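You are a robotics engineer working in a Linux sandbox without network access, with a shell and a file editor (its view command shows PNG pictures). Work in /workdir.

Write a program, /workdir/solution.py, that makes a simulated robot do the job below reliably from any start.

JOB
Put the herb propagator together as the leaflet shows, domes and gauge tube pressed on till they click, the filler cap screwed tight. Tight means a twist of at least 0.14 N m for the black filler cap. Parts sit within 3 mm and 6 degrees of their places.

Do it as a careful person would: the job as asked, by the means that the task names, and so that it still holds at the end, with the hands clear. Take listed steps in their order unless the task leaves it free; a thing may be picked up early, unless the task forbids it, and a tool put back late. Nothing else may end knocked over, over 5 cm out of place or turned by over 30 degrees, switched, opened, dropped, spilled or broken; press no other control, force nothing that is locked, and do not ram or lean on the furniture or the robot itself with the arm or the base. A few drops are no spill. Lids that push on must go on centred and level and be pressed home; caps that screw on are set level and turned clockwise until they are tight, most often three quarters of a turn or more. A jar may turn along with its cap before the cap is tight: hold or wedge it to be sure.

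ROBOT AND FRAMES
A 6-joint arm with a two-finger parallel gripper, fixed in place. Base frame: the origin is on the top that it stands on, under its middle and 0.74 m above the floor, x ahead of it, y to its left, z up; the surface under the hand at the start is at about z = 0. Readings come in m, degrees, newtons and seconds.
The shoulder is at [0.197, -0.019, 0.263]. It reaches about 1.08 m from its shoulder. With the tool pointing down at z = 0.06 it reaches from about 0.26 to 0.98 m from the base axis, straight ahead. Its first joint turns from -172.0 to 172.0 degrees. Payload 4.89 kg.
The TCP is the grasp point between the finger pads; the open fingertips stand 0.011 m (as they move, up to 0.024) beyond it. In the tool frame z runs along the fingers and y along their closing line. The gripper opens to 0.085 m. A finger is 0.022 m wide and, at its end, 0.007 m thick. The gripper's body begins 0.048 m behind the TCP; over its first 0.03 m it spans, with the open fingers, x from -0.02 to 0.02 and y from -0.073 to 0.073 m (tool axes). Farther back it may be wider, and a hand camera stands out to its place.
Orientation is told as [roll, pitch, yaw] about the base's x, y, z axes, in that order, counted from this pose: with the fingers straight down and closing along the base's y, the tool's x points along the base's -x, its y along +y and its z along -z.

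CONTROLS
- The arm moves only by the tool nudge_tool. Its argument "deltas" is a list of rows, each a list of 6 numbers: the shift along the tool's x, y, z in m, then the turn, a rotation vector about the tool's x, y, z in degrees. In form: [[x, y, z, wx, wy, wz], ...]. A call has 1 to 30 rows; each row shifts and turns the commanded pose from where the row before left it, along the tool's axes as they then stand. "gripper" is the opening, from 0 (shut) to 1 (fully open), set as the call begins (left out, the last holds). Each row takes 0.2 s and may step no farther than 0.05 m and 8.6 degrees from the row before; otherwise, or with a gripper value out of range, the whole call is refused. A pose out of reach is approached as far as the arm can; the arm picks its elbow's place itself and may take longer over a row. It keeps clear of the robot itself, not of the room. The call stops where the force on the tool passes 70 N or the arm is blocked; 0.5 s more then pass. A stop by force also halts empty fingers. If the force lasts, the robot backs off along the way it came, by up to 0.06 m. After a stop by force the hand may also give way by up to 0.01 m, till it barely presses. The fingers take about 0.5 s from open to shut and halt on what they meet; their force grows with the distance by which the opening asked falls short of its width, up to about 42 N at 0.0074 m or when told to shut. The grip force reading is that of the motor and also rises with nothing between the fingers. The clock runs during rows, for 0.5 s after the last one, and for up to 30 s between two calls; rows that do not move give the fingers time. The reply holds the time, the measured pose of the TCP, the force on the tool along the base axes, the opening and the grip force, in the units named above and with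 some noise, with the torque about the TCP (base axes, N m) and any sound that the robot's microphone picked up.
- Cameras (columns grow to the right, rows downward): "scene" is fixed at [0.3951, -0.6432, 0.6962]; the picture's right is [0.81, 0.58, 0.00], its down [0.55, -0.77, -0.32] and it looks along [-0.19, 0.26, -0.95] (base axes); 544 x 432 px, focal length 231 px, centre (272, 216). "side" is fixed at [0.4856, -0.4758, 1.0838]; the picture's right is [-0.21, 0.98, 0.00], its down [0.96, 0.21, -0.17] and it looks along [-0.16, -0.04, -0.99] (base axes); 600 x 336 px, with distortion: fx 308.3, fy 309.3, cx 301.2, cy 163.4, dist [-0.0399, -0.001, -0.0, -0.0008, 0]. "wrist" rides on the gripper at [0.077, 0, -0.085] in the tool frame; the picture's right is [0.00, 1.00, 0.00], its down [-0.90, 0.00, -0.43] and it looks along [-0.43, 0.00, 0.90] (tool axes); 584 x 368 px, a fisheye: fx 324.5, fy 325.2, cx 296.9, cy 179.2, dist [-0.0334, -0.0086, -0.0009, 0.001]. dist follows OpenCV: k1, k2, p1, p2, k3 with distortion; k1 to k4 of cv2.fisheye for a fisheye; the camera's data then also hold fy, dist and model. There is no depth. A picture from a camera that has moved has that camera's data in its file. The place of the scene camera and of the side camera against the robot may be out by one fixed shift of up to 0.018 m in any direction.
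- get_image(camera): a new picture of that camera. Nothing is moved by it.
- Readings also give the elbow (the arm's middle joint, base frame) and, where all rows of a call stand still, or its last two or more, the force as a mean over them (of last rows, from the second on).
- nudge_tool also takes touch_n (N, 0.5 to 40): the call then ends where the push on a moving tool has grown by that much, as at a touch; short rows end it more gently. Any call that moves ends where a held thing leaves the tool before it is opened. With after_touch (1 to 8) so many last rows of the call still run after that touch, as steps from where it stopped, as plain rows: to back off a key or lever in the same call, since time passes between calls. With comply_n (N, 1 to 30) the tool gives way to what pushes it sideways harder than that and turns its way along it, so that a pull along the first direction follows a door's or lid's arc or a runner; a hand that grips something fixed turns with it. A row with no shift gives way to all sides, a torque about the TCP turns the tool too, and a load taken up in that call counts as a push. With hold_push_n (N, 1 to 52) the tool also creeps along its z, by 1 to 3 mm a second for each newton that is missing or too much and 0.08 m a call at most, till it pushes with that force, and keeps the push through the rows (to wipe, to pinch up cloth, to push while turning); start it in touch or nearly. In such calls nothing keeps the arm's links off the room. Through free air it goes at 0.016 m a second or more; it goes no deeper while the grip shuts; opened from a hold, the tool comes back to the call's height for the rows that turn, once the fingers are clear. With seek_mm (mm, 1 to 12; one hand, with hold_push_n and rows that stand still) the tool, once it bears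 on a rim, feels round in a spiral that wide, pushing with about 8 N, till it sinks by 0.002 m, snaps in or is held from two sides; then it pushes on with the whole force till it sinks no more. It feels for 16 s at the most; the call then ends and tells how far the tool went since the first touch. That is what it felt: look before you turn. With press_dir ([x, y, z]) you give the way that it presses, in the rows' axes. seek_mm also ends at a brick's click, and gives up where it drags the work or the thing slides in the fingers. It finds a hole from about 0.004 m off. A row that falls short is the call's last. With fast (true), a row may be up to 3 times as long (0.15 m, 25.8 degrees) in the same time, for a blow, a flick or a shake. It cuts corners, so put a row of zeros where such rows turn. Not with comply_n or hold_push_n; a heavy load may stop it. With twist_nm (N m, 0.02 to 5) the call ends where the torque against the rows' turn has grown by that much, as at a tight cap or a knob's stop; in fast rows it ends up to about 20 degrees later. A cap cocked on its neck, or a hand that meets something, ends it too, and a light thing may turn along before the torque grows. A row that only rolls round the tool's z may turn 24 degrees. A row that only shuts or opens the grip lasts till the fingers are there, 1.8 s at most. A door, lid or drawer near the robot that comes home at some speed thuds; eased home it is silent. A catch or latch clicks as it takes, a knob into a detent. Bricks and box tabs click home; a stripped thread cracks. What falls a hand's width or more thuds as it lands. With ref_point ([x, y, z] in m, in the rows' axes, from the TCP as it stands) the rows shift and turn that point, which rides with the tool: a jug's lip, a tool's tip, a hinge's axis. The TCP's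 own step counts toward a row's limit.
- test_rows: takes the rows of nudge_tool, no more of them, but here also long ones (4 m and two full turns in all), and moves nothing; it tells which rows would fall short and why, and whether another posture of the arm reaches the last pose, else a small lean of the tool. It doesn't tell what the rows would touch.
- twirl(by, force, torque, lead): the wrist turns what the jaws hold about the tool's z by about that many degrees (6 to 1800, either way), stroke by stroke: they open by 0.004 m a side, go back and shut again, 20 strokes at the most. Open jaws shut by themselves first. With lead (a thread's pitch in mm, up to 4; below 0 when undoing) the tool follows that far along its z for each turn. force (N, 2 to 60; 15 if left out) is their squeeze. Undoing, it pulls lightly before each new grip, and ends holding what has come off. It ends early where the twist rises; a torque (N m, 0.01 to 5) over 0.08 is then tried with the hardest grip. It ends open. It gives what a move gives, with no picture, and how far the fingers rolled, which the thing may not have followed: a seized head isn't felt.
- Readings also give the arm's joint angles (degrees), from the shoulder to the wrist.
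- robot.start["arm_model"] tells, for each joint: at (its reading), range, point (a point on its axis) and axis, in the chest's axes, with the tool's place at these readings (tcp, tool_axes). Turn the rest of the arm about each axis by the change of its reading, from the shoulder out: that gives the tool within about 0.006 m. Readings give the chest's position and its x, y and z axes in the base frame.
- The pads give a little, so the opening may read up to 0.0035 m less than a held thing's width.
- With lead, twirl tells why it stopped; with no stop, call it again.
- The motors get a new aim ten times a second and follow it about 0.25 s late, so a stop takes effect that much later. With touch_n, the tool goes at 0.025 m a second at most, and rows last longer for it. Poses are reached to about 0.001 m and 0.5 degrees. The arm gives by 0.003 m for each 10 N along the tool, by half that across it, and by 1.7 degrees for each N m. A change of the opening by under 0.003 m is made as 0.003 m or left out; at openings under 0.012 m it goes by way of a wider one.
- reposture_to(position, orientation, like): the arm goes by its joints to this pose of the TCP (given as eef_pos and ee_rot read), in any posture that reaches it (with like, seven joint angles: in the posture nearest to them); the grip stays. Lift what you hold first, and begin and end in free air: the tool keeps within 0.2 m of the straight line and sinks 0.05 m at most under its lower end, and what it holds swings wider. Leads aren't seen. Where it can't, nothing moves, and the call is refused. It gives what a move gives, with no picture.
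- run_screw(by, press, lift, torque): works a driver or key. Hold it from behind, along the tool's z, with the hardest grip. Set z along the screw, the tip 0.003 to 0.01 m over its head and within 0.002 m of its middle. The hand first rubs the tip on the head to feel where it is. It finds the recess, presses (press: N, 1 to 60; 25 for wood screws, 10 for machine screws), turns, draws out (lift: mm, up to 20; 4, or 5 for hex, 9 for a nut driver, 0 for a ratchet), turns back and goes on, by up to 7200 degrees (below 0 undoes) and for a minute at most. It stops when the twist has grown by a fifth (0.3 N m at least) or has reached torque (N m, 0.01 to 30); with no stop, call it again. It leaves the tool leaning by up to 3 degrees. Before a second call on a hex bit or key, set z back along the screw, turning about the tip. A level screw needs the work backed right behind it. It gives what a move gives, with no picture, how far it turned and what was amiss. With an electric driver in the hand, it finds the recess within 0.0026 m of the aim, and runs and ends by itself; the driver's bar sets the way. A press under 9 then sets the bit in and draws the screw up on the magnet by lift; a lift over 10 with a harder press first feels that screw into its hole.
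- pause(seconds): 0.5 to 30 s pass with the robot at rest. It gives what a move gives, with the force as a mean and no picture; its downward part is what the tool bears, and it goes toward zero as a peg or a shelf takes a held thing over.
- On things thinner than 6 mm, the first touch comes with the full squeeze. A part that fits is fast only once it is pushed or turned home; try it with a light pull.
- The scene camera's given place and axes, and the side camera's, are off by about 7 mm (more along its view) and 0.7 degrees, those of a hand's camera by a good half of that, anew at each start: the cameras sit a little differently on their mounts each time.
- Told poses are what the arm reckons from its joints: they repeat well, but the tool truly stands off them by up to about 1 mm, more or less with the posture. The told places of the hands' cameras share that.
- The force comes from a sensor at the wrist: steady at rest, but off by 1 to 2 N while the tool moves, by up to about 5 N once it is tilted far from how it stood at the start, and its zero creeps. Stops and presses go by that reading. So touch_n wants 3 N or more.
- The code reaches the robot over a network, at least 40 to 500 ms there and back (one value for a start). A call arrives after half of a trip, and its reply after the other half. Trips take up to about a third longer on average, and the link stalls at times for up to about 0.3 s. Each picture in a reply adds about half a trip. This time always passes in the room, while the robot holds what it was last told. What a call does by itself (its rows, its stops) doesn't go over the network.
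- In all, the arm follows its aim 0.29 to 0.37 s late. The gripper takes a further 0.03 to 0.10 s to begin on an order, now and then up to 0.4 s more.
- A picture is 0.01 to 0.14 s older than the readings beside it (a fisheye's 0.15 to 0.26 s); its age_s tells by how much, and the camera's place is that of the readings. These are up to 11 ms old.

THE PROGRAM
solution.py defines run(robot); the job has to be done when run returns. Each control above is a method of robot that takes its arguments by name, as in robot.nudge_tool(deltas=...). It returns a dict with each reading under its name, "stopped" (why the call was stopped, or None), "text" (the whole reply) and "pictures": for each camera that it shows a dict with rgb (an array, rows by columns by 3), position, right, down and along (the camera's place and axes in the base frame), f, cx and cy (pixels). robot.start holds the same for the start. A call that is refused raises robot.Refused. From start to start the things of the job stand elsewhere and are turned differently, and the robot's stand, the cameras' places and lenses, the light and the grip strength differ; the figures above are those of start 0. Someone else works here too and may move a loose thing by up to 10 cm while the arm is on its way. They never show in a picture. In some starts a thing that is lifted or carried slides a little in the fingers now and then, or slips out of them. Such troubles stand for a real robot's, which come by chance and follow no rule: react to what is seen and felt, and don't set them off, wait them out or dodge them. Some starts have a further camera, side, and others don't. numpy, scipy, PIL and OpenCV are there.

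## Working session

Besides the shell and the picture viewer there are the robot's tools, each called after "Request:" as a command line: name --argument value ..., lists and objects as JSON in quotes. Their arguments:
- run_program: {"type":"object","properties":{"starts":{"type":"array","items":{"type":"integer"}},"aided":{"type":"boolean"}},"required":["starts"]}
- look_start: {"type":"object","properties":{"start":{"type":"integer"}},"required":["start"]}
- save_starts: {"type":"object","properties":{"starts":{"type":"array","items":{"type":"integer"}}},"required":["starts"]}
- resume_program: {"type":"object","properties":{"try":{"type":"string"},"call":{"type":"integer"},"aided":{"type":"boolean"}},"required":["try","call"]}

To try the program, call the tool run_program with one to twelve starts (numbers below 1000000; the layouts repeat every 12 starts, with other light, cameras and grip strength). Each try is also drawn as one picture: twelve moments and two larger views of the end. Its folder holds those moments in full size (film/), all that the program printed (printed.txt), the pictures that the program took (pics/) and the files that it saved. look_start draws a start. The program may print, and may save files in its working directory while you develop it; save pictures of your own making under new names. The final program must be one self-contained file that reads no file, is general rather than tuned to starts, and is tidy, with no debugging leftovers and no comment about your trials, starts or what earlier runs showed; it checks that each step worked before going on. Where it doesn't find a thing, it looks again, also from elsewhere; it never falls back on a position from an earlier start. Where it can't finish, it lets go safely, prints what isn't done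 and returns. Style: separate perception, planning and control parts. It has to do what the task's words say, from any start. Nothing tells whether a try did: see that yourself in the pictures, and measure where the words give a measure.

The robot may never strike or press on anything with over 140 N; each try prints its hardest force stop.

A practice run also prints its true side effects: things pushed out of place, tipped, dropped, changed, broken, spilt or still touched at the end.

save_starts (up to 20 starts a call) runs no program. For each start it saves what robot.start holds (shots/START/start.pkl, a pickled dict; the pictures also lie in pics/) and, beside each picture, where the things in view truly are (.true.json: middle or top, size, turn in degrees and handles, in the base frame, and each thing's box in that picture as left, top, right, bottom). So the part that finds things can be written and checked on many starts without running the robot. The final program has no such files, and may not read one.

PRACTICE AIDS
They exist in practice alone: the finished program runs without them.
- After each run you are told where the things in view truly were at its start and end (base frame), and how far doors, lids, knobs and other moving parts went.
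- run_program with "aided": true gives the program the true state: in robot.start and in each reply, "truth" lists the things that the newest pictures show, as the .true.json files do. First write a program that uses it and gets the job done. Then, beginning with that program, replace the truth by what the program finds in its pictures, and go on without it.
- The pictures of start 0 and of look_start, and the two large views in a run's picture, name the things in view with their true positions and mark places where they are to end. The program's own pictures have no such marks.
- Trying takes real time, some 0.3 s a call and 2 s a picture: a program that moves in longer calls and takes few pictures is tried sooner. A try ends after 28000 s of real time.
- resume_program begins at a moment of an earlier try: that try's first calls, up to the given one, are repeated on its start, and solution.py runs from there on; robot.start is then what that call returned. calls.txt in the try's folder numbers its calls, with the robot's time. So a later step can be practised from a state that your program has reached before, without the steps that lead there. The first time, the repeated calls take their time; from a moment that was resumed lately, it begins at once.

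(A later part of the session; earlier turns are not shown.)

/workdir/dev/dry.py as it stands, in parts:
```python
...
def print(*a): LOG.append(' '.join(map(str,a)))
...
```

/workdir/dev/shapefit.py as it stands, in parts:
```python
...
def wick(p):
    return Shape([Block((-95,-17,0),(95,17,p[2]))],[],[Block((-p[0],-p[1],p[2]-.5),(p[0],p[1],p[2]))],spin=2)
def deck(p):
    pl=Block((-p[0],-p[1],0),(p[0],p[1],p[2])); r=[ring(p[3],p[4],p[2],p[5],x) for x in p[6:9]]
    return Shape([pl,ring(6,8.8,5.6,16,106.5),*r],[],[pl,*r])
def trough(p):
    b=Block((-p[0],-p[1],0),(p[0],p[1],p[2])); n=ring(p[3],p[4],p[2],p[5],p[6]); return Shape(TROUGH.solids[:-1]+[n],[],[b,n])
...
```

View /workdir/runs/053_start126/film.png

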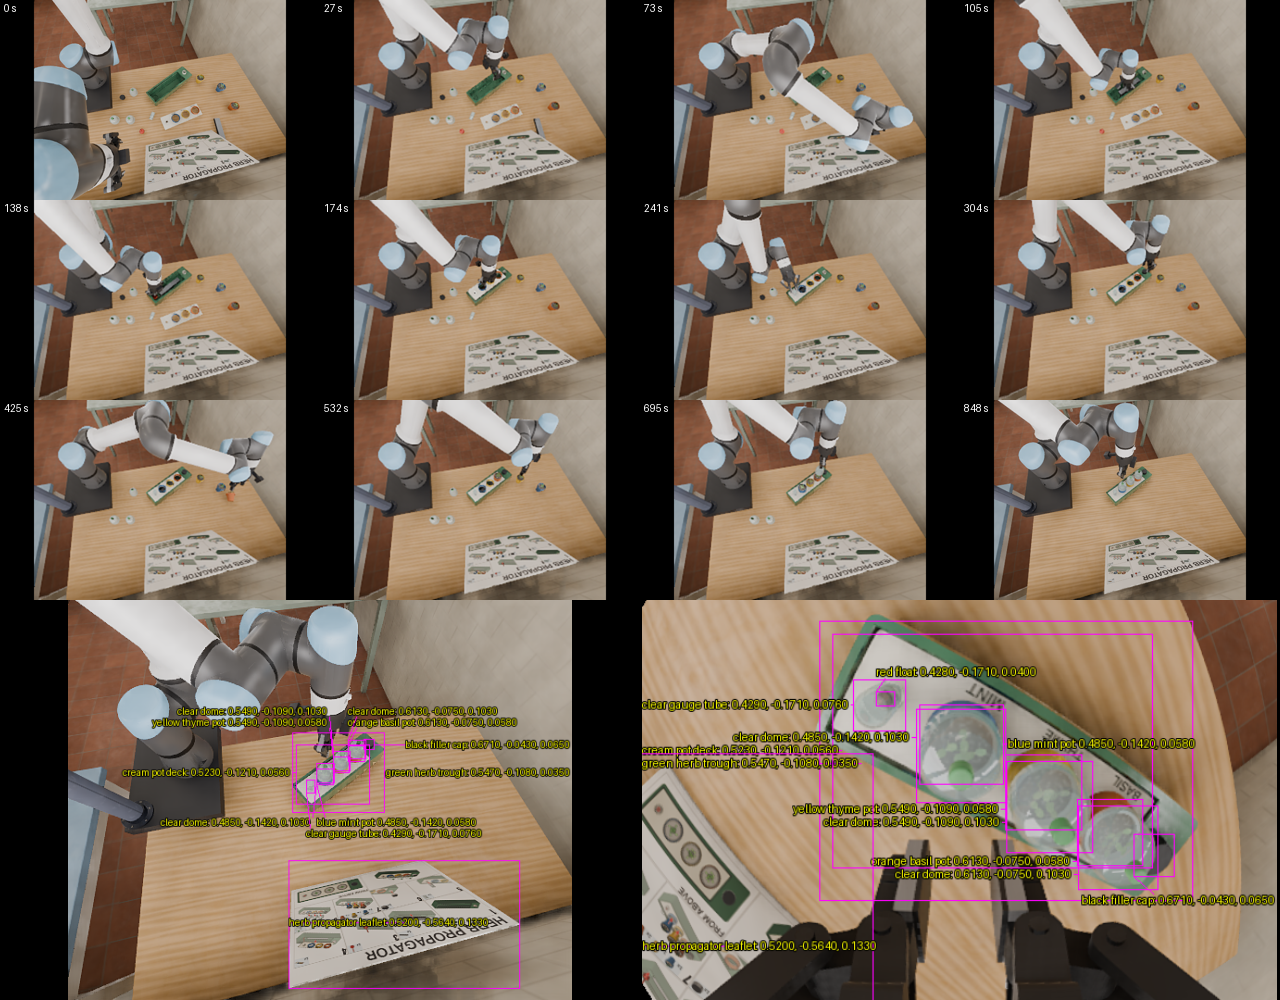

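```bash
cd /workdir; cat > dev/seats053.py <<'E'
import numpy as np
# start: trough(x,y,deg), wick(x,y,deg), float, deck(x,y,deg), orange, yellow, blue, tube, cap  (true end places; domes read the same x,y as their pots)
R={120:[(.263,-.516,87),(.263,-.516,87),(.27,-.381),(.266,-.487,87),(.26,-.587),(.264,-.515),(.269,-.444),(.272,-.38),(.256,-.656)],
121:[(.569,-.218,179),(.568,-.218,-1),(.435,-.216),(.54,-.218,179),(.642,-.219),(.569,-.218),(.496,-.218),(.434,-.217),(.709,-.22)],
122:[(.144,.554,88),(.144,.554,88),(.148,.688),(.145,.583,88),(.142,.483),(.143,.554),(.147,.626),(.147,.689),(.14,.414)],
123:[(.395,-.462,172),(.394,-.462,-7),(.262,-.444),(.366,-.458,172),(.466,-.473),(.395,-.463),(.323,-.451),(.26,-.443),(.534,-.48)],
124:[(.552,-.137,-179),(.551,-.137,-179),(.418,-.141),(.524,-.138,-179),(.625,-.136),(.554,-.138),(.48,-.139),(.418,-.14),(.692,-.134)],
125:[(.4,-.625,148),(.4,-.626,148),(.286,-.553),(.376,-.611,148),(.46,-.665),(.4,-.627),(.34,-.588),(.286,-.554),(.518,-.7)],
126:[(.547,-.108,-152),(.548,-.108,-152),(.428,-.171),(.523,-.121,-152),(.613,-.075),(.549,-.109),(.485,-.142),(.429,-.171),(.671,-.043)],
127:[(.259,-.523,91),(.26,-.522,-89),(.258,-.387),(.259,-.495,91),(.261,-.596),(.259,-.525),(.259,-.453),(.257,-.389),(.262,-.663)],
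128:[(.216,-.535,136),(.216,-.535,136),(.118,-.442),(.195,-.517,137),(.269,-.587),(.216,-.535),(.165,-.488),(.118,-.444),(.317,-.632)],
129:[(.286,-.52,90),(.286,-.521,-90),(.285,-.384),(.285,-.492,90),(.286,-.594),(.285,-.522),(.286,-.45),(.285,-.386),(.286,-.66)],
130:[(.385,-.562,20),(.384,-.562,20),(.511,-.516),(.412,-.553,20),(.317,-.588),(.385,-.563),(.453,-.539),(.512,-.517),(.253,-.61)],
131:[(.323,-.517,91),(.323,-.516,-89),(.32,-.381),(.322,-.488,91),(.325,-.589),(.323,-.518),(.321,-.446),(.32,-.382),(.327,-.657)]}
N=['wick','float','deck','orange','yellow','blue','tube','cap']; X=[0,135,28.5,-72,0,72,135,-140]
al=[]
for s,r in R.items():
    t=r[0]; a=np.radians(t[2]); u=np.array([np.cos(a),np.sin(a)]); v=np.array([-u[1],u[0]])
    e=[((np.array(p[:2])-t[:2])*1000@u-x,(np.array(p[:2])-t[:2])*1000@v) for p,x in zip(r[1:],X)]
    al.append(e)
    print(s,' '.join(f"{n}({a:+.1f},{b:+.1f})" for n,(a,b) in zip(N,e)),'max %.1f'%np.hypot(*np.array(e).T).max())
print('mean along',np.array(al)[:,:,0].mean(0).round(1))
E
python3 dev/seats053.py
```

```text
120 wick(+0.0,+0.0) float(+0.2,+0.1) deck(+0.6,-1.5) orange(+0.9,-0.7) yellow(+1.1,-0.9) blue(+0.2,-2.2) tube(+1.3,-1.9) cap(-0.2,-0.3) max 2.3
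121 wick(+1.0,+0.0) float(-1.0,+0.3) deck(+0.5,+0.5) orange(-1.0,-0.3) yellow(+0.0,+0.0) blue(+1.0,+1.3) tube(-0.0,+1.4) cap(-0.0,-0.4) max 1.6
122 wick(+0.0,+0.0) float(-0.9,+0.7) deck(+0.5,+0.0) orange(+1.0,-0.5) yellow(-0.0,+1.0) blue(+0.1,-0.5) tube(+0.0,+1.7) cap(-0.1,-0.9) max 1.7
123 wick(+1.0,+0.1) float(-0.8,+0.7) deck(+0.8,+0.1) orange(+0.2,+1.0) yellow(-0.1,+1.0) blue(+0.8,-0.9) tube(+1.3,-0.0) cap(-0.2,-1.5) max 1.5
124 wick(+1.0,-0.0) float(-1.0,+1.7) deck(-0.5,+0.5) orange(-1.0,+0.3) yellow(-2.0,+1.0) blue(+0.0,+0.7) tube(-1.0,+0.7) cap(-0.0,-0.6) max 2.2
125 wick(-0.5,+0.8) float(-0.2,-0.6) deck(-0.7,+0.8) orange(-0.1,+2.1) yellow(-1.1,+1.7) blue(-1.5,+0.4) tube(-0.7,+0.2) cap(+0.2,+1.1) max 2.1
126 wick(-0.9,+0.5) float(-0.4,-0.2) deck(-1.2,+0.2) orange(-1.8,+1.8) yellow(-1.3,+1.8) blue(-1.3,+0.9) tube(-1.2,+0.2) cap(-0.0,+0.8) max 2.6
127 wick(+1.0,-1.0) float(+1.0,-1.4) deck(-0.5,-0.5) orange(-1.0,-0.7) yellow(-2.0,+0.0) blue(-2.0,-1.2) tube(-1.0,-0.3) cap(-0.0,-0.6) max 2.4
128 wick(+0.0,+0.0) float(+0.1,+1.2) deck(-0.9,+1.6) orange(-2.2,+0.6) yellow(+0.0,+0.0) blue(-2.7,+1.6) tube(-1.3,+2.6) cap(-0.0,-0.4) max 3.1
129 wick(-1.0,-0.0) float(+1.0,+1.0) deck(-0.5,+1.0) orange(-2.0,-0.0) yellow(-2.0,+1.0) blue(-2.0,+0.0) tube(-1.0,+1.0) cap(+0.0,-0.0) max 2.2
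130 wick(-0.9,+0.3) float(-0.9,+0.1) deck(-0.1,-0.8) orange(-0.8,-1.2) yellow(-0.3,-0.9) blue(-0.2,-1.6) tube(-0.3,-1.2) cap(-0.5,+0.0) max 1.7
131 wick(+1.0,-0.0) float(+1.0,+0.6) deck(+0.5,+0.5) orange(-0.0,-0.7) yellow(-1.0,+0.0) blue(-1.0,+0.8) tube(+0.0,+0.6) cap(-0.0,-1.6) max 1.6
mean along [ 0.1 -0.1 -0.1 -0.7 -0.7 -0.7 -0.3 -0.1]
```

```bash
cd /workdir; sed -n 1,270p src/4_planning.py
```

```text
# ======================================================================================================
# Planning
# ======================================================================================================

FIRST_JOINT = np.array([0.06, 0, 0.263])
UPPER_ARM, FOREARM, SIDE_STEP, WRIST_LINK, HAND_LENGTH = 0.425, 0.392, 0.134, 0.1, 0.242
JOINT_RANGE = np.array([(-122, -90, 16, -60, 15, -171), (116, 105, 159, 265, 165, 171)])
FOREARM_RADII = (0.062, 0.064, 0.064, 0.058, 0.05, 0.046, 0.05, 0.06, 0.069, 0.071, 0.064)
FOREARM_PADDING = 0.02              # by so much these balls are wider than the forearm's tube
LINK_BALLS = [np.array([(0, 0.145, z, 0.078) for z in np.linspace(0, UPPER_ARM, 9)]),
              np.array([(0, 0.007, z, radius) for z, radius in zip(np.linspace(0, FOREARM, 11), FOREARM_RADII)]
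                       + [(0, 0.05, 0, 0.062), (0, -0.02, FOREARM, 0.046)]),
              np.array([(0, -0.06, 0, 0.052)] + [(0, 0, z, 0.052) for z in (-0.02, 0.02, 0.06, 0.105)])]
ROW_LENGTH, ROW_ANGLE = 0.045, 8.0
APPROACH = 0.08                     # how far the hand stands back from a part to look at it
ROOM = 0.012                        # what is kept free round the robot on its way
TRAVEL_HEIGHT = 0.085               # hand and load pass over anything that stands loose on the top


def link_frames(joints):
    """The poses of the upper arm, the forearm, the wrist and the tool."""
    base, shoulder, elbow, pitch, sway, roll = joints
    upper = shift(*FIRST_JOINT) @ turn(z=base) @ turn(y=shoulder)
    fore = upper @ shift(z=UPPER_ARM) @ turn(y=elbow)
    wrist = fore @ shift(y=SIDE_STEP, z=FOREARM) @ turn(y=90 - pitch)
    tool = wrist @ shift(z=WRIST_LINK) @ turn(y=90) @ turn(x=sway - 90) @ turn(z=roll) @ shift(z=HAND_LENGTH)
    return upper, fore, wrist, tool


def solve_joints(tool):
    """The joint angles, with the elbow up, that bring the tool to a pose; None if there are none."""
    wrist = carry(tool, (0, 0, -HAND_LENGTH)) - FIRST_JOINT
    if np.hypot(*wrist[:2]) < SIDE_STEP + 0.02:
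        return None
    base = heading(wrist) - np.degrees(np.arcsin(SIDE_STEP / np.hypot(*wrist[:2])))
    across, _, fingers = (turn(z=-base) @ tool)[:3, :3].T
    link = unit(np.array([-fingers[2], 0, fingers[0]]))
    out, _, up = carry(turn(z=-base), wrist) - WRIST_LINK * link
    cosine = (out ** 2 + up ** 2 - UPPER_ARM ** 2 - FOREARM ** 2) / (2 * UPPER_ARM * FOREARM)
    if abs(cosine) > 1:
        return None
    elbow = np.degrees(np.arccos(cosine))
    shoulder = heading((up, out)) - heading((UPPER_ARM + FOREARM * cosine, FOREARM * np.sqrt(1 - cosine ** 2)))
    pitch = shoulder + elbow + heading(link[::2])
    roll = heading((-across @ link, across @ np.cross(link, fingers)))
    joints = np.array([(base + 180) % 360 - 180, shoulder, elbow, pitch, np.degrees(np.arccos(fingers[1])), roll])
    return joints if (joints >= JOINT_RANGE[0]).all() and (joints <= JOINT_RANGE[1]).all() else None


def placed(pose, balls):
    return np.column_stack([carry(pose, balls[:, :3]), balls[:, 3]])


def gaps_to(balls, obstacles):
    return np.array([(thing.distance(balls[:, :3], 0.09) - balls[:, 3]).min() for thing in obstacles])


def gap_between(balls, others):
    return (np.linalg.norm(balls[:, None, :3] - others[:, :3], axis=2) - balls[:, 3:] - others[:, 3]).min()


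def robot_gaps(tools, opening, obstacles):
    """How near the robot comes to each obstacle and to the top at these poses; below 0 if one is out of reach."""
    hand, arm, blocked = [], [], np.full(len(obstacles) + 1, -1.0)
    for tool in tools:
        joints = solve_joints(tool)
        if joints is None:
            return blocked
        upper, fore, wrist = (placed(frame, balls) for frame, balls in zip(link_frames(joints), LINK_BALLS))
        body = placed(tool, WRIST_BALLS)
        if min(gap_between(body, upper), gap_between(body[3:], fore) + FOREARM_PADDING) < 0:
            return blocked
        hand += [placed(tool, hand_balls(round(opening, 3))), body]
        arm += [upper[3:], fore, wrist]
    balls = np.concatenate(hand + arm)
    return np.r_[gaps_to(balls, obstacles), (balls[:, 2] - balls[:, 3]).min()]


def robot_gap(tools, opening, obstacles):
    return robot_gaps(tools, opening, obstacles).min()


@dataclass
class Load:
    """A thing in the fingers."""
    thing: Thing
    in_tool: np.ndarray
    width: float
    taken_at: np.ndarray = None     # the pose of the tool as the fingers shut
    as_taken: np.ndarray = None     # its pose in the tool before it was lifted

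    @property
    def grip(self):
        return Grip(inverse(self.in_tool), self.width, 0.0)

    def gaps(self, tools, obstacles):
        points = np.concatenate([carry(tool @ self.in_tool, self.thing.shape.surface) for tool in tools])
        return gaps_to(np.column_stack([points, np.zeros(len(points))]), obstacles)


def straight_line(start, end, length=ROW_LENGTH, angle=ROW_ANGLE):
    """Poses, a row apart, from one pose (left out) to another."""
    step, (distance, swing) = difference(start, end), separation(start, end)
    count = 1 + int(max(distance / length, swing / angle))
    return [start @ displacement(step * index / count) for index in range(1, count + 1)]


def joint_line(start, end):
    """Poses, a row apart, along which all joints turn evenly; None if an end is out of reach."""
    first, last = solve_joints(start), solve_joints(end)
    if first is None or last is None:
        return None
    poses, share = [start], 0.0
    while share < 1:
        step = 1 - share
        while True:
            pose = link_frames(first + (share + step) * (last - first))[-1]
            excess = max(np.divide(separation(poses[-1], pose), (ROW_LENGTH, ROW_ANGLE)))
            if excess <= 1 and step * abs(last - first).max() < 12:
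                break
            step /= max(1.03 * excess, 1.1)
        poses.append(pose)
        share += step + 1e-9
    return poses[1:]


def routes(start, end, opening, obstacles, load=None):
    """Ways between two poses that keep well clear of everything, the lowest first; each is legs of poses."""
    def gaps(poses):
        return np.r_[robot_gaps(poses, opening, obstacles), load.gaps(poses, obstacles) if load else []]

    def is_clear(poses, room=ROOM):
        return (gaps(poses) >= room).all()

    def raised(pose, height, pull):
        lowest = carry(pose, hand_balls(round(opening, 3))[:, :3])[:, 2].min()
        if load:
            lowest = min(lowest, carry(pose @ load.in_tool, load.thing.shape.corners)[:, 2].min())
        outward = pose[:2, 3] - FIRST_JOINT[:2]
        return shift(*pull * (0.55 * unit(outward) - outward), max(0.0, height - lowest)) @ pose

    def room_at(pose, narrow):
        """The room to keep from each thing on the way from a pose; if narrow, only as much as from the nearest."""
        room = gaps([pose])
        room = np.minimum(ROOM, room - 0.3 * abs(room) - 0.0003)
        return np.minimum(room, max(room.min(), 0.001)) if narrow else room

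    def climb(pose, narrow):
        """Short steps that lead from a tight place up and into the open."""
        steps = [shift(*0.012 * unit(np.array(way))) for way in product((-1, 0, 1), (-1, 0, 1), (0, 1)) if any(way)]
        steps += [shift(*FIRST_JOINT) @ turn(z=angle) @ shift(*-FIRST_JOINT) for angle in (1.5, -1.5)]
        poses, room = [pose], room_at(pose, narrow)
        while len(poses) < 25 and not is_clear(straight_line(pose, raised(pose, TRAVEL_HEIGHT, 0), 0.02)):
            options = [(gaps([step @ pose]), step @ pose) for step in steps]
            _, pose = best_of((min(left.min(), 2 * ROOM) + 0.3 * there[2, 3], there)
                              for left, there in options if (left >= room).all())
            if pose is None:
                break
            poses.append(pose)
        return poses

    def way_up(pose, height, pull, narrow):
        top = raised(pose, height, pull)
        return is_clear([top]) and is_clear(straight_line(pose, top, 0.02), room_at(pose, narrow)) and [top]

    heights = TRAVEL_HEIGHT + np.array([0, 0.025, 0.05, 0.08, 0.12, 0.17, 0.25, 0.33])
    for narrow, cramped in product((False, True), repeat=2):
        leaving, coming = (climb(pose, narrow) if cramped else [pose] for pose in (start, end))
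        for height, pull in product(heights, (0, 0.25, 0.6)):
            first = way_up(leaving[-1], height, pull, narrow)
            last = first and way_up(coming[-1], height, pull, narrow)
            middle = last and joint_line(*first, *last)
            if middle and is_clear(middle):
                legs = [leaving[1:], *straight_legs(leaving[-1], *first), middle, *straight_legs(*last, coming[-1]),
                        coming[-2::-1]]
                yield [leg for leg in legs if leg]


def halts(start, end):
    """Poses for a detour: in the open, or where only the first joint has yet to turn or only it has turned."""
    first, last = solve_joints(start), solve_joints(end)
    if first is None or last is None:
        return []
    base, *_, roll = (first + last) / 2
    postures = [(share * base, 15, 100, 115, 90, roll) for share in (1.0, 0.75, 0.5)]
    corners = [(last[0], *first[1:]), (first[0], *last[1:])]
    return ([link_frames(joints)[-1] for joints in postures]
            + [shift(z=0.1) @ link_frames(joints)[-1] for joints in corners])


def ways(start, end, *conditions):
    """A few routes between two poses, and then detours."""
    yield from islice(routes(start, end, *conditions), 5)
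    for halt in halts(start, end):
        for there, onward in zip(routes(start, halt, *conditions), islice(routes(halt, end, *conditions), 1)):
            yield there + onward


def straight_legs(*corners):
    return [straight_line(start, end, 0.03) for start, end in zip(corners, corners[1:]) if not np.allclose(start, end)]


def standing_back(tool):
    return tool @ shift(z=-APPROACH)


def way_back(tool):
    """Poses through which the hand comes to a pose and leaves it."""
    return [tool @ shift(z=-back) for back in np.linspace(0.02, APPROACH, 4)]


@dataclass(eq=False)
class Grip:
    pose: np.ndarray                # of the tool, in the part's frame
    width: float
    cost: float                     # how much less sure it is than the best one
    rough: bool = False             # then the part shifts as the fingers shut, and is only taken elsewhere


def both_ways(*tilts):
    return sorted({sign * tilt for tilt in tilts for sign in (1, -1)}, key=abs)


def grips(frame, width, depth, tilts, cost=0.0):
    """Grips that close along a frame's y, lean about it and reach a depth past its origin (millimetres)."""
    reach = shift(z=depth * MM - fingertip(width * MM))
    return [Grip(frame @ TOOL_DOWN @ turn(y=tilt) @ reach, width * MM, cost) for tilt in tilts]


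def grips_down_to(floor, width, tilts, cost=0.0):
    """Grips on an upright round part that keep the pads' lowest corner at a height and near its axis."""
    def corner(tilt):
        side = 1 if tilt >= 0 else -1
        return shift(side * (PAD - 19 * abs(tilt) / 90) * MM, 0, floor * MM), shift(side * PAD * MM)

    return [Grip(low @ TOOL_DOWN @ turn(y=tilt) @ middle @ shift(z=-fingertip(width * MM)), width * MM, cost)
            for tilt in tilts for low, middle in [corner(tilt)]]


def grips_across(height, width, past, tilts, cost=0.0):
    """Grips on a round part that may be lying: the pads' leading corner goes only so far past its axis."""
    depths = [(past - PAD * abs(np.cos(angle))) / np.sin(angle) for angle in np.radians(np.abs(tilts))]
    return [grip for tilt, depth in zip(tilts, depths)
            for grip in grips(shift(z=height * MM), width, depth, [tilt], cost)]


def spares_wrist(shape, grip):
    """Whether a part in this grip keeps clear of the wrist and its camera."""
    return gaps_to(placed(grip.pose, WRIST_BALLS), [Thing("", shape, np.eye(4))]).min() > 0


PAD = 11                            # half a finger's breadth, in millimetres
LEANS, ACROSS = both_ways(0, 10, 20, 30, 45, 60), both_ways(45, 60, 75, 90, 105, 120, 135)
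WICK_BY_SIDE = [grip for x, side in product((0, 40, -40, 70, -70), (1, -1))
                for grip in grips(shift(x * MM, side * 17 * MM, 9.2 * MM) @ turn(x=-90 * side), 18.4, 14, [0])]
WICK_BY_END = grips(shift(75 * MM) @ turn(x=180), 34, 9.5, [60])
GRIPS = {
    WICK: [grip for x, depth in product((0, 30, -30, 60, -60), (9.5, 5.5))
           for grip in grips(shift(x * MM, 0, 18.5 * MM), 34, depth, LEANS[:9], abs(x) / 60 + (9.5 - depth) / 2)]
    + [replace(grip, rough=True) for x, roll in product((0, 40, -40), (12, -12))
       for grip in grips(shift(x * MM, 0, 18.5 * MM) @ turn(x=roll), 35, 9, LEANS[:3], 2 + abs(x) / 60)]
    + [grip for x in (0, 50, -50) for grip in grips(shift(x * MM) @ turn(x=180), 34, 9.5, LEANS[:7])]
    + WICK_BY_SIDE + WICK_BY_END,
    FLOAT: grips_down_to(47, 6, LEANS + both_ways(75)) + grips_across(30, 6, 5, ACROSS[:8], 3)
    + [replace(grip, rough=True) for grip in grips_down_to(3, 29.6, both_ways(30, 45, 60), 1)
       + grips(shift(z=7.4 * MM) @ turn(x=90), 14.8, -4.5, [0], 4)],
    DECK: [grip for side in (90, -90) for grip in grips(shift(7.5 * MM, 0, 19 * MM) @ turn(z=side), 29, 12, [0])]
    + [replace(grip, pose=shift(RING_PLACES[YELLOW] * MM) @ turn(z=side) @ grip.pose)
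```

```bash
cd /workdir; sed -n 271,540p src/4_planning.py
```

```text
       for side in (0, 180, 30, 210, -30, 150) for grip in grips_down_to(8, 55.2, LEANS[:9], 2)],
    TUBE: grips_down_to(34, 24.6, LEANS[:5]) + grips_across(29, 24.6, 8, both_ways(30) + ACROSS)
    + grips_across(27, 24.6, 5, ACROSS, 3) + grips(shift(z=24 * MM) @ turn(x=90), 50, 3, [0], 2),
    CAP: grips_down_to(5, 35.6, LEANS + both_ways(68, 75)) + grips(shift(z=8 * MM) @ turn(x=90), 16, 6, [0], 3)
    + [replace(grip, pose=CAP_OVER @ grip.pose) for grip in grips_down_to(5, 35.6, both_ways(30, 45, 60), 1)],
    DOME: grips_down_to(52.5, 14, LEANS + both_ways(75)) + grips_down_to(14, 53, both_ways(45, 60, 70, 78), 4)
    + grips_across(20, 53, 10, ACROSS[:8], 4),
    **{shape: grips_down_to(42.5, 56, LEANS + both_ways(75)) + grips_across(44, 56, 10, ACROSS[2:], 3)
       for shape in POTS.values()},
}
GRIPS = {shape: [grip for grip in options if spares_wrist(shape, grip)] for shape, options in GRIPS.items()}
REACHING_ROOM, RELEASE_ROOM = 0.018, 0.006          # how much wider than the part the fingers open


@dataclass
class Site:
    """A pose at which a part is to be taken or left, and what limits the hand there."""
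    part: Thing
    pose: np.ndarray
    obstacles: list
    leaving: bool = False           # then the part comes down from above
    is_tight: bool = False          # then, as in leaving, the fingers open only a little
    is_seat: bool = False           # then the grip has to be sure, and upright enough to press
    shunned: list = ()              # poses of the tool that have gone wrong
    margin: float = 0.001           # the least room round the robot

    def opening(self, width):
        return min(width + (RELEASE_ROOM if self.leaving or self.is_tight else REACHING_ROOM), FULL_OPENING)

    def failures(self, tool):
        return sum((np.array(separation(tool, other)) < (0.015, 25)).all() for other in self.shunned)

    def gap(self, tool, width):
        """The least room round the robot as it comes and goes."""
        opening, least = self.opening(width), 1.0
        above = [shift(z=height) @ tool for height in np.linspace(0, 0.07, 4 if self.leaving else 1)]
        for tools, breadth in (([tool], opening), (way_back(tool), opening), (above, width)):
            least = least if least < 0 else min(least, robot_gap(tools, breadth, self.obstacles))
        return least

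    def candidates(self, grip):
        """The poses (cost, tool) in reach that hold the part in a grip, the cheapest first."""
        rated = []
        for likeness in () if grip.rough and self.is_seat else self.part.shape.likenesses:
            tool = self.pose @ likeness @ grip.pose
            slant = lean(tool @ TOOL_DOWN)
            joints = solve_joints(tool) if slant <= (47 if self.is_seat else 80) else None
            if joints is not None and (self.is_seat or self.failures(tool) < 2):
                cost = grip.cost + (slant / 25) ** 2 + slant / 50 + (joints[5] / 200) ** 2
                rated.append((cost + 10 * self.failures(tool), tool))
        return sorted(rated, key=lambda hold: hold[0])

    def hold(self, grip, budget=np.inf):
        """The cheapest (cost, tool) that holds the part in a grip and touches nothing; or None."""
        best = None
        for cost, tool in self.candidates(grip):
            if cost >= budget:
                break
            gap = self.gap(tool, grip.width)
            cost += 0.006 / np.clip(gap, 1e-6, 0.02) - 0.3
            if gap > self.margin and cost < budget:
                best, budget = (cost, tool), cost
        return best


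def plan_transfer(start, goal):
    """The grip, and the tool's pose at the start, that best take a part from one site to another; or None."""
    def least_cost(site, grip):
        return min((cost for cost, _ in site.candidates(grip)), default=np.inf)

    bounds = [(least_cost(start, grip), least_cost(goal, grip), grip) for grip in GRIPS[start.part.shape]]
    best, budget = None, np.inf
    for first, last, grip in sorted(bounds, key=lambda bound: bound[0] + bound[1]):
        pick = first + last < budget and start.hold(grip, budget - last)
        place = pick and goal.hold(grip, budget - pick[0])
        if place:
            best, budget = (grip, pick[1]), pick[0] + place[0]
    return best


def free_spots(top, near, obstacles):
    """Places on the bare top with room for the arm, well apart; the near, open and surest ones first."""
    grid = np.array(list(product(np.arange(-0.8, 0.8, 0.025), np.arange(-0.8, 0.8, 0.025), [0.01])))
    points = grid[abs(np.linalg.norm(grid, axis=1) - 0.58) < 0.2] + FIRST_JOINT * (1, 1, 0)
    room = np.min([thing.distance(points, 0.1) for thing in obstacles], 0)
    beyond = np.maximum([-top.depth(point) for point in points], 0)
    costs = np.linalg.norm(points - near, axis=1) + 3 * beyond + 8 * np.maximum(0.09 - room, 0)
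    wanted, spots = (room > 0.055) & (beyond < 0.1), []
    for x, y, _ in points[wanted][np.argsort(costs[wanted])]:
        hand = shift(x, y, 0.05) @ turn(z=heading((x, y))) @ TOOL_DOWN
        if all(np.hypot(x - other[0], y - other[1]) > 0.06 for other in spots):
            if top.bareness((x, y), 0.07) > 0.95 and robot_gap([hand], 0.05, obstacles) > ROOM:
                spots.append((x, y))
                yield x, y


def resting_places(part, attitudes, top, obstacles):
    """Poses in which a part can be put down on the bare top, clear of everything."""
    shape, spots = part.shape, list(islice(free_spots(top, part.middle, obstacles), 9))
    for attitude, spot in product(attitudes, spots):
        for angle in (0,) if shape.spin == 0 and lean(attitude) < 1 else range(0, 360, 45):
            pose = shape.resting(turn(z=angle) @ attitude, *spot)
            points = carry(pose, shape.surface)
            if least_distance(points, obstacles) > 0.025 and top.bareness_under(points) > 0.95:
                yield pose


def plan_stopover(start, goal, poses):
    """A site on the top where a part can be left, and taken again in a grip that suits its goal; or None."""
    options = GRIPS[start.part.shape]
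    lasts, poses = [grip for grip in options if goal.hold(grip)], list(poses)
    for budget in (6, 12, 20):
        firsts = [grip for grip in options if start.hold(grip, budget)]
        for pose in poses if firsts else ():
            stopover = replace(start, pose=pose, leaving=True)
            if any(replace(start, pose=pose).hold(grip, budget) for grip in lasts) and any(map(stopover.hold, firsts)):
                return stopover
    return None


def is_in_way(other, site):
    """Whether another thing keeps the hand from a grip that it could otherwise take at a site."""
    freed = replace(site, obstacles=[thing for thing in site.obstacles if thing is not other])
    return any(freed.hold(grip, 20) and not site.hold(grip, 20) for grip in GRIPS[site.part.shape])


def slides(site, top):
    """Level shifts over the bare top that take a part into the open, the most promising first."""
    def remoteness(place):
        return min((np.linalg.norm(place[:2] - spot) for spot in spots), default=0.0)

    points, middle, rated = carry(site.pose, site.part.shape.surface), site.part.middle, []
    spots = list(islice(free_spots(top, middle, site.obstacles), 20))
    room = min(least_distance(points, site.obstacles), 0.002) - 0.0015
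    for angle in range(0, 360, 15):
        options = []
        for slide in carry(turn(z=angle), [(length, 0, 0) for length in (0.05, 0.1, 0.16)]):
            gaps = [least_distance(points + share * slide, site.obstacles) for share in np.linspace(0.1, 1, 10)]
            is_on_top = top.depth(middle + slide) > min(0.0, top.depth(middle)) - 0.02
            is_handier = remoteness(middle + slide) < max(remoteness(middle), 0.15)
            if min(gaps) > room and is_on_top and is_handier and top.bareness_under(points + slide) > 0.9:
                merit = min(gaps[-1], 0.06) - 0.15 * np.linalg.norm(slide) - 0.3 * remoteness(middle + slide)
                options.append((merit, slide))
        rated += [best_of(options)] if options else []
    return [slide for _, slide in sorted(rated, key=lambda option: -option[0])]


def plan_shove(site, top):
    """The tool's poses (start, end) between which shut fingers push a part out of a cramped place; or None."""
    part, angles = site.part, range(0, 360, 45)
    body = carry(site.pose, part.shape.solids[0].corners)
    turns = [turn(z=side) @ turn(y=slant) @ turn(z=roll) @ TOOL_DOWN @ shift(z=-fingertip(0.0))
             for slant, side, roll in product((0, 25, 45, 65), angles, angles) if slant or not side]
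    for slide, share in product(slides(site, top), (0.4, 0.7)):
        tip = np.array([[*body[:, :2].mean(0), body[:, 2].min() + share * np.ptp(body[:, 2])]])
        while part.distance(tip)[0] < 0.01:
            tip -= 0.002 * unit(slide)
        for start in shift(*tip[0]) @ turns if least_distance(tip + (0, 0, 0.01), site.obstacles) > 0.009 else ():
            while gaps_to(placed(start, hand_balls(0.0)), [part]).min() < 0.003:
                start = shift(*-0.005 * unit(slide)) @ start
            end = shift(*slide) @ start
            paths = ([start], way_back(start), straight_line(start, end, 0.02), way_back(end))
            if all(robot_gap(path, 0.0, site.obstacles) > 0.002 for path in paths) and not site.failures(start):
                if robot_gap([start @ shift(z=-back) for back in (0.01, 0.03, 0.05)], 0.0, [part]) > 0.001:
                    return start, end
    return None


def swivel(tool, pose):
    """The tool's poses that lay the wick down round its lower end, while its upper end turns in the fingers."""
    def about(point, angle):
        return shift(*point) @ turn(*angle * axis) @ shift(*-point)

    foot, head = sorted(carry(pose, [(-0.095, 0, 0), (0.095, 0, 0)]), key=lambda end: end[2])
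    axis, pads = unit(np.cross(head - foot, (0, 0, -1))), carry(tool, (0, 0, 0.012))
    return [about(foot, angle) @ about(pads, -2 * angle) @ tool for angle in np.linspace(0, 38, 11)]


def plan_righting(sites):
    """The first of some sites with the wick aslant from which it can be laid down upright; or None."""
    def suits(site, grip):
        hold = site.hold(grip)
        return hold and (grip in WICK_BY_SIDE or robot_gap(swivel(hold[1], site.pose), 0.04, site.obstacles) > 0)

    return next((site for site in sites if any(suits(site, grip) for grip in WICK_BY_SIDE + WICK_BY_END)), None)


def viewpoints(part, height, start, others):
    """Poses of the tool from which the hand camera looks down on a part from a height, the handiest first."""
    target, rated, now = part.middle, [], solve_joints(start)
    beside = [other for other in others if in_sight(np.array([target]), target + (0, 0, height), [other])[0]]
    for side, slope, roll in product(range(0, 360, 30), (25.5, 5, 40, 55), (0, 45, -45, 90, -90)):
        camera = (shift(*target) @ turn(z=side) @ TOOL_DOWN @ turn(y=-slope) @ turn(z=90 + roll)
                  @ shift(z=-height / np.cos(np.radians(slope))))
        tool = camera @ inverse(CAMERA_IN_TOOL)
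        joints = solve_joints(tool)
        if joints is not None:
            way = 0 if now is None else abs(joints - now).max()
            rated.append((lean(tool @ TOOL_DOWN) / 12 + (slope / 35) ** 2 + way / 120 + (joints[5] / 170) ** 2, tool))
    for _, tool in sorted(rated, key=lambda option: option[0]):
        if robot_gap([tool], FULL_OPENING, [part, *others]) > 0.015:
            if in_sight(np.array([target]), camera_place(tool), beside)[0]:
                yield tool


def handy(place):
    """The point on the top nearest to a place over which the arm is neither folded nor stretched."""
    outward = place[:2] - FIRST_JOINT[:2]
    return np.r_[FIRST_JOINT[:2] + unit(outward) * np.clip(np.linalg.norm(outward), 0.42, 0.7), 0]


def lookouts(place, height, start):
    """Four poses over a place, or as near it as is handy, that look to all sides."""
    over = shift(*handy(place)) @ shift(z=height)
    ahead, now = solve_joints(over @ turn(z=heading(place)) @ TOOL_DOWN), solve_joints(start)
    if ahead is None:
        return []
    poses = [over @ turn(z=ahead[0] - roll) @ TOOL_DOWN for roll in (-135, -45, 45, 135)]
    return poses if now is None or now[5] < 0 else poses[::-1]


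def offsets_round(tool, radius=0.0016):
    """Level shifts that search round the tool's place, first where its camera judges worst, and lead back."""
    ahead = heading(tool[:3, 1]) + 90
    return [carry(turn(z=ahead + angle), (radius, 0, 0))[:2] for angle in (0, 180, 60, 240, 120, 300)] + [(0, 0)]


def nearest_likeness(shape, goal, pose):
    """Of all poses in which the shape looks as it does at the goal, the one nearest to a pose."""
    relative = inverse(goal) @ pose
    angle = heading((relative[0, 0] + relative[1, 1], relative[1, 0] - relative[0, 1]))
    if shape.spin:
        angle = round(angle * shape.spin / 360) * 360 / shape.spin
    return goal @ turn(z=angle)


@dataclass
class Step:
    """One step of the leaflet. Heights count from the seat."""
    part: Thing
    base: Thing                     # what the part goes onto
    seat: tuple                     # its place there, in millimetres
    clear: float                    # at this height it is above all that it might meet
    near: float                     # and at this one just above what guides it
    fastening: str = None
    slack: float = 0.002            # if it bears higher than this, it has missed its seat

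    @property
    def goal(self):
        return self.base.pose @ shift(*np.array(self.seat) * MM)


def leaflet_steps(trough):
    deck = Thing("pot deck", DECK)
    names = {ORANGE: "orange", YELLOW: "yellow", BLUE: "blue"}
    pots = {colour: Thing(f"{name} pot", POTS[colour]) for colour, name in names.items()}
    return [Step(Thing("wick bar", WICK), trough, (0, 0, 5.8), 0.07, 0.01),
            Step(Thing("float", FLOAT), trough, (135, 0, 6), 0.07, 0.01),
            Step(deck, trough, (28.5, 0, 46.3), 0.06, 0.033, slack=0.003),
            Step(Thing("gauge tube", TUBE), deck, (COLLAR_PLACE, 0, 5.2), 0.045, 0.017, "click", 0.006),
            Step(Thing("filler cap", CAP), trough, (NECK_PLACE, 0, 61.3), 0.045, 0.016, "screw", 0.0035),
            *(Step(pot, deck, (RING_PLACES[colour], 0, -21.4), 0.065, 0.025, slack=0.003)
              for colour, pot in pots.items()),
            *(Step(Thing(f"dome of the {pot.name}", DOME), pot, (0, 0, 47), 0.045, 0.013, "click", 0.003)
              for pot in pots.values())]
```

```bash
cd /workdir; cat dev/marg.py | head -40; python3 dev/marg.py 048; python3 dev/marg.py 052; cat dev/debug.py | head -80
```

```text
import sys,glob,re
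for r in sys.argv[1:]:
    for d in sorted(glob.glob(f'/workdir/runs/{r}_*'),key=lambda x:int(x.split('start')[-1])):
        L=open(d+'/log.txt').read().split('\n'); cal=[l.split()[1] for l in L if 'calibrate' in l]
        first=next((i for i,l in enumerate(L) if l.startswith('==')),len(L))
        def sc(ls): return [(float(m[2]),m[1]) for l in ls for m in [re.match(r'\s+search (.*?) (\d\.\d\d) ',l)] if m]
        sv=sorted(sc(L[:first])); cl=sorted(sc(L[first:]))
        fits=sorted((float(m[2]),m[1]) for l in L for m in [re.match(r'\s+fit (.*?) \d+ [\d./]* >(-?\d\.\d\d)',l)] if m)
        f=lambda x,n:' '.join('%s%.2f'%(b.split()[0][:4],a) for a,b in x[:n])
        tr=[x for x in fits if 'trough' in x[1]]
        print(d.split('/')[-1],'cal',*cal,'| survey',f(sv,3),'| close',f(cl,2),'| trough',f(tr,2),'| fits',f([x for x in fits if x not in tr],4),'| bears',sum('bears' in l for l in L))
048_start96 cal 0.99 | survey pot0.68 yell0.71 blue0.72 | close yell0.50 yell0.63 | trough trou0.78 trou0.80 | fits blue0.00 gaug0.00 yell0.46 oran0.56 | bears 15
048_start97 cal 0.99 | survey oran0.67 pot0.69 blue0.73 | close wick0.75 oran0.77 | trough trou0.70 trou0.72 | fits floa0.00 floa0.00 floa0.00 blue0.50 | bears 18
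048_start98 cal 0.99 | survey pot0.69 oran0.70 blue0.72 | close pot0.76 blue0.79 | trough trou0.79 trou0.81 | fits pot0.11 blue0.41 gaug0.43 oran0.44 | bears 13
048_start99 cal 0.99 | survey blue0.72 pot0.75 oran0.77 | close wick0.74 pot0.77 | trough trou0.78 trou0.83 | fits yell0.39 oran0.54 dome0.59 blue0.60 | bears 13
048_start100 cal 0.98 | survey pot0.71 blue0.72 oran0.80 | close pot0.77 blue0.81 | trough trou0.84 trou0.85 | fits blue0.00 dome0.42 gaug0.44 oran0.45 | bears 12
048_start101 cal 0.99 | survey yell0.50 yell0.63 pot0.71 | close yell0.71 pot0.76 | trough trou0.79 trou0.80 | fits oran0.43 gaug0.45 blue0.46 yell0.46 | bears 15
048_start102 cal 0.99 | survey pot0.66 yell0.66 oran0.73 | close wick0.42 wick0.68 | trough trou0.82 trou0.82 | fits wick0.00 yell0.42 wick0.52 blue0.53 | bears 14
048_start103 cal 0.98 | survey dome0.42 pot0.71 yell0.73 | close pot0.76 blue0.80 | trough trou0.75 trou0.80 | fits blue0.00 blue0.00 blue0.29 oran0.33 | bears 12
048_start104 cal 0.99 | survey pot0.68 yell0.71 oran0.72 | close fill0.61 blue0.72 | trough trou0.76 trou0.82 | fits oran0.00 pot0.14 blue0.43 oran0.44 | bears 21
048_start105 cal 0.98 | survey pot0.64 yell0.67 blue0.71 | close yell0.70 oran0.73 | trough trou0.80 trou0.80 | fits oran0.15 yell0.42 oran0.47 blue0.50 | bears 26
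048_start106 cal 0.99 | survey dome0.45 blue0.73 pot0.73 | close wick0.75 fill0.76 | trough trou0.70 trou0.73 | fits blue0.00 blue0.00 blue0.00 fill0.00 | bears 16
048_start107 cal 0.98 | survey pot0.66 yell0.66 blue0.72 | close pot0.76 blue0.77 | trough trou0.72 trou0.75 | fits gaug0.38 yell0.42 dome0.43 gaug0.43 | bears 12
052_start108 cal 0.99 | survey blue0.68 pot0.68 oran0.71 | close pot0.73 yell0.76 | trough trou0.74 trou0.78 | fits yell0.41 oran0.46 dome0.53 gaug0.54 | bears 14
052_start109 cal 0.99 | survey pot0.68 oran0.74 yell0.75 | close fill0.40 gaug0.73 | trough trou0.85 trou0.87 | fits floa0.00 floa0.00 floa0.00 yell0.41 | bears 17
052_start110 cal 0.98 | survey pot0.68 blue0.70 oran0.73 | close wick0.77 blue0.79 | trough trou0.81 trou0.81 | fits gaug0.41 yell0.41 oran0.47 blue0.50 | bears 12
052_start111 cal 1.00 | survey blue0.74 pot0.75 oran0.76 | close wick0.75 pot0.76 | trough trou0.82 trou0.83 | fits oran0.42 yell0.43 blue0.60 blue0.61 | bears 11
052_start112 cal 0.99 | survey wick0.67 pot0.68 blue0.71 | close pot0.77 blue0.78 | trough trou0.80 trou0.82 | fits blue0.00 yell0.25 gaug0.35 gaug0.40 | bears 16
052_start113 cal 0.99 | survey pot0.70 yell0.71 oran0.75 | close wick0.76 blue0.77 | trough trou0.82 trou0.83 | fits yell0.37 blue0.47 oran0.47 yell0.60 | bears 12
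052_start114 cal 0.98 | survey oran0.61 pot0.68 yell0.69 | close wick0.75 dome0.77 | trough trou0.77 trou0.78 | fits yell0.30 oran0.48 blue0.49 dome0.51 | bears 12
052_start115 cal 0.98 | survey pot0.65 blue0.77 oran0.77 | close pot0.76 wick0.76 | trough trou0.81 trou0.83 | fits blue0.00 blue0.29 blue0.36 gaug0.39 | bears 13
052_start116 cal 0.99 | survey pot0.69 blue0.75 oran0.75 | close wick0.74 pot0.77 | trough trou0.81 trou0.85 | fits wick0.06 oran0.50 yell0.50 gaug0.53 | bears 21
052_start117 cal 0.99 | survey pot0.72 blue0.73 oran0.74 | close pot0.77 blue0.81 | trough trou0.77 trou0.78 | fits yell0.35 oran0.45 blue0.55 blue0.67 | bears 17
052_start118 cal 0.98 | survey dome0.42 pot0.69 blue0.70 | close pot0.69 pot0.71 | trough trou0.51 trou0.53 | fits blue0.00 blue0.00 oran0.43 yell0.48 | bears 18
052_start119 cal 0.99 | survey pot0.66 yell0.71 oran0.72 | close fill0.51 oran0.71 | trough trou0.78 trou0.81 | fits pot0.06 yell0.35 gaug0.38 gaug0.44 | bears 13


# ---- debugging
import pickle, time, traceback
np.set_printoptions(precision=2, suppress=True, linewidth=200)
def fmt(p):
    return 'None' if p is None else '(%.1f %.1f %.1f | h%.1f lean%.1f)' % (*(p[:3, 3] * 1000), heading(p[:3, 0]), min(lean(p), 180 - lean(p)))
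def dd(a, b): return difference(a, b) * [1e3, 1e3, 1e3, 1, 1, 1]
LOG = open('log.txt', 'w'); DBG = {'n': 0, 'truth': [], 'calls': 0}; T0 = time.time()
def log(*a): print(*a, file=LOG, flush=True)
_print = print
def print(*a, **k):
    _print(*a, **k)
    if 'file' not in k: _print('!!!', *a, file=LOG, flush=True)
def wrap(owner, name):
    def deco(f):
        old = getattr(owner, name); setattr(owner, name, lambda *a, **k: f(old, *a, **k))
    return deco
KEY = {TROUGH: 'trough', DECK: 'deck', WICK: 'wick', FLOAT: 'float', TUBE: 'tube', CAP: 'cap', DOME: 'dome', POTS[ORANGE]: 'orange', POTS[YELLOW]: 'yellow', POTS[BLUE]: 'blue'}
SHAPES = {**{v: k for k, v in KEY.items()}, 'leaflet': LEAFLET, 'stand': STAND[0].shape, 'pole': STAND[1].shape, 'wall': WALL}
def err(thing):
    c = [t for t in DBG['truth'] if KEY.get(thing.shape, '?') in t['name']]
    if not c or thing.pose is None: return ''
    t = min(c, key=lambda t: np.linalg.norm(thing.middle - t['centre']))
    return 'err[%.1f %.1f %.1f] tilt%s' % (*(thing.middle - t['centre']) * 1000, t['tilt'])
@wrap(Job, 'look')
def _(old, self):
    if self.load: self.load.thing.pose = self.arm.pose @ self.load.in_tool
    r = self.arm.robot.get_image(camera='wrist'); pic = r['pictures']['wrist']; DBG['truth'] = r.get('truth', [])
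    DBG['n'] += 1; names = {v: k for k, v in SHAPES.items()}
    d = {'pic': {**pic, 'rgb': None}, 'png': cv2.imencode('.png', pic['rgb'][:, :, ::-1])[1], 'tool': self.arm.pose, 'width': self.arm.width, 'mount': self.scene.mount, 'truth': DBG['truth'],
         'things': [(t.name, names[t.shape], t.pose, t in self.scene.assembly) for t in self.scene.things], 'load': self.load and (self.load.thing.name, self.load.in_tool)}
    pickle.dump(d, open('v%03d.pkl' % DBG['n'], 'wb'))
    log('  look', DBG['n'], fmt(self.arm.pose), 'call', DBG['calls'], 't%.0f' % self.arm.reply['t'], 'real%.0f' % (time.time() - T0)); DBG['calls'] += 1
    if self.load and DBG['truth'] and DBG['grasped'] is not None:
        th = Thing('', self.load.thing.shape, self.arm.pose @ DBG['grasped']); c = [t for t in DBG['truth'] if KEY[th.shape] in t['name']]
        if c:
            t = min(c, key=lambda t: np.linalg.norm(th.middle - t['centre']))
            log('    INHAND', self.load.thing.name, 'moved(tool)', ((t['centre'] - th.middle) @ self.arm.pose[:3, :3] * 1000).round(1), 'tilt %d vs %.0f' % (t['tilt'], lean(th.pose)), 'w%.1f' % (1000 * self.arm.width))
    return View(pic, self.scene.mount, self.arm.width)
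@wrap(Arm, 'note')
def _(old, self, reply):
    old(self, reply); DBG['calls'] += reply is not self.robot.start
    if reply.get('stopped') or reply.get('heard'): log('    stop:', str(reply.get('stopped')).replace('stopped in ', '').replace('the force on the tool changed', 'touch')[:45], '| heard', reply.get('heard'), fmt(self.pose), reply['contact_force'], 'w%.1f' % (1000 * self.width))
@wrap(Scene, 'fit')
def _(old, self, *a):
    r = old(self, *a); DBG['fits'].append('%.2f' % r); return r
@wrap(Scene, 'settle')
def _(old, self, view, things, guesses, tool=None):
    DBG['fits'] = []; before = things[0].pose; r = old(self, view, things, guesses, tool)
    f = shift(*carry(before, things[0].shape.middle)); d = dd(f, things[0].pose @ inverse(before) @ f)
    log('    fit', things[0].name.replace(' of the', ''), len(things), '/'.join(DBG['fits']), '>%.2f' % r, ' '.join('%.1f' % x for x in (d if tool is not None or guesses is ASKEW else d[[0, 1, 5]])), err(things[0])); return r
@wrap(Scene, 'search')
def _(old, self, views, part, attitudes, reach=np.inf):
    t = time.time(); r = old(self, views, part, attitudes, reach)
    log('    search', part.name, '%.2f' % r[0], fmt(r[1]), err(Thing('', part.shape, r[1])), '%.1fs' % (time.time() - t)); return r
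@wrap(Scene, 'calibrate')
def _(old, self, *a):
    r = old(self, *a); log('  calibrate %.2f' % r, dd(np.eye(4), self.mount), fmt(a[2].pose), err(a[2])); return r
@wrap(Job, 'grasp')
def _(old, self, site, grip, tool):
    part = site.part; DBG['grasped'] = None; log('  grasp', part.name, GRIPS[part.shape].index(grip), fmt(tool), 'gap%.1f' % (1000 * site.gap(tool, grip.width))); old(self, site, grip, tool); log('    width %.1f' % (1000 * self.arm.width)); DBG['grasped'] = self.load.in_tool
@wrap(Job, 'lower')
def _(old, self, goal):
    old(self, goal); log('    bears at %.1f' % (1000 * self.height_over(goal)))
@wrap(Arm, 'press')
def _(old, self, force, **k):
    p = self.pose; old(self, force, **k); log('    press', force, k, ((self.pose - p)[:3, 3] * 1000), self.reply.get('mean force'))
@wrap(Arm, 'twirl')
def _(old, self, *a):
    r = old(self, *a); log('    twirl', r, fmt(self.pose)); return r
@wrap(Job, 'install')
def _(old, self, step):
    log('==', step.part.name, 'call', DBG['calls']); old(self, step)
@wrap(Arm, 'allows')
def _(old, self, poses):
    r = old(self, poses); DBG['calls'] += 1
    if not r: log('    NOT ALLOWED', fmt(poses[-1]))
    return r
@wrap(Scene, 'search_askew')
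```

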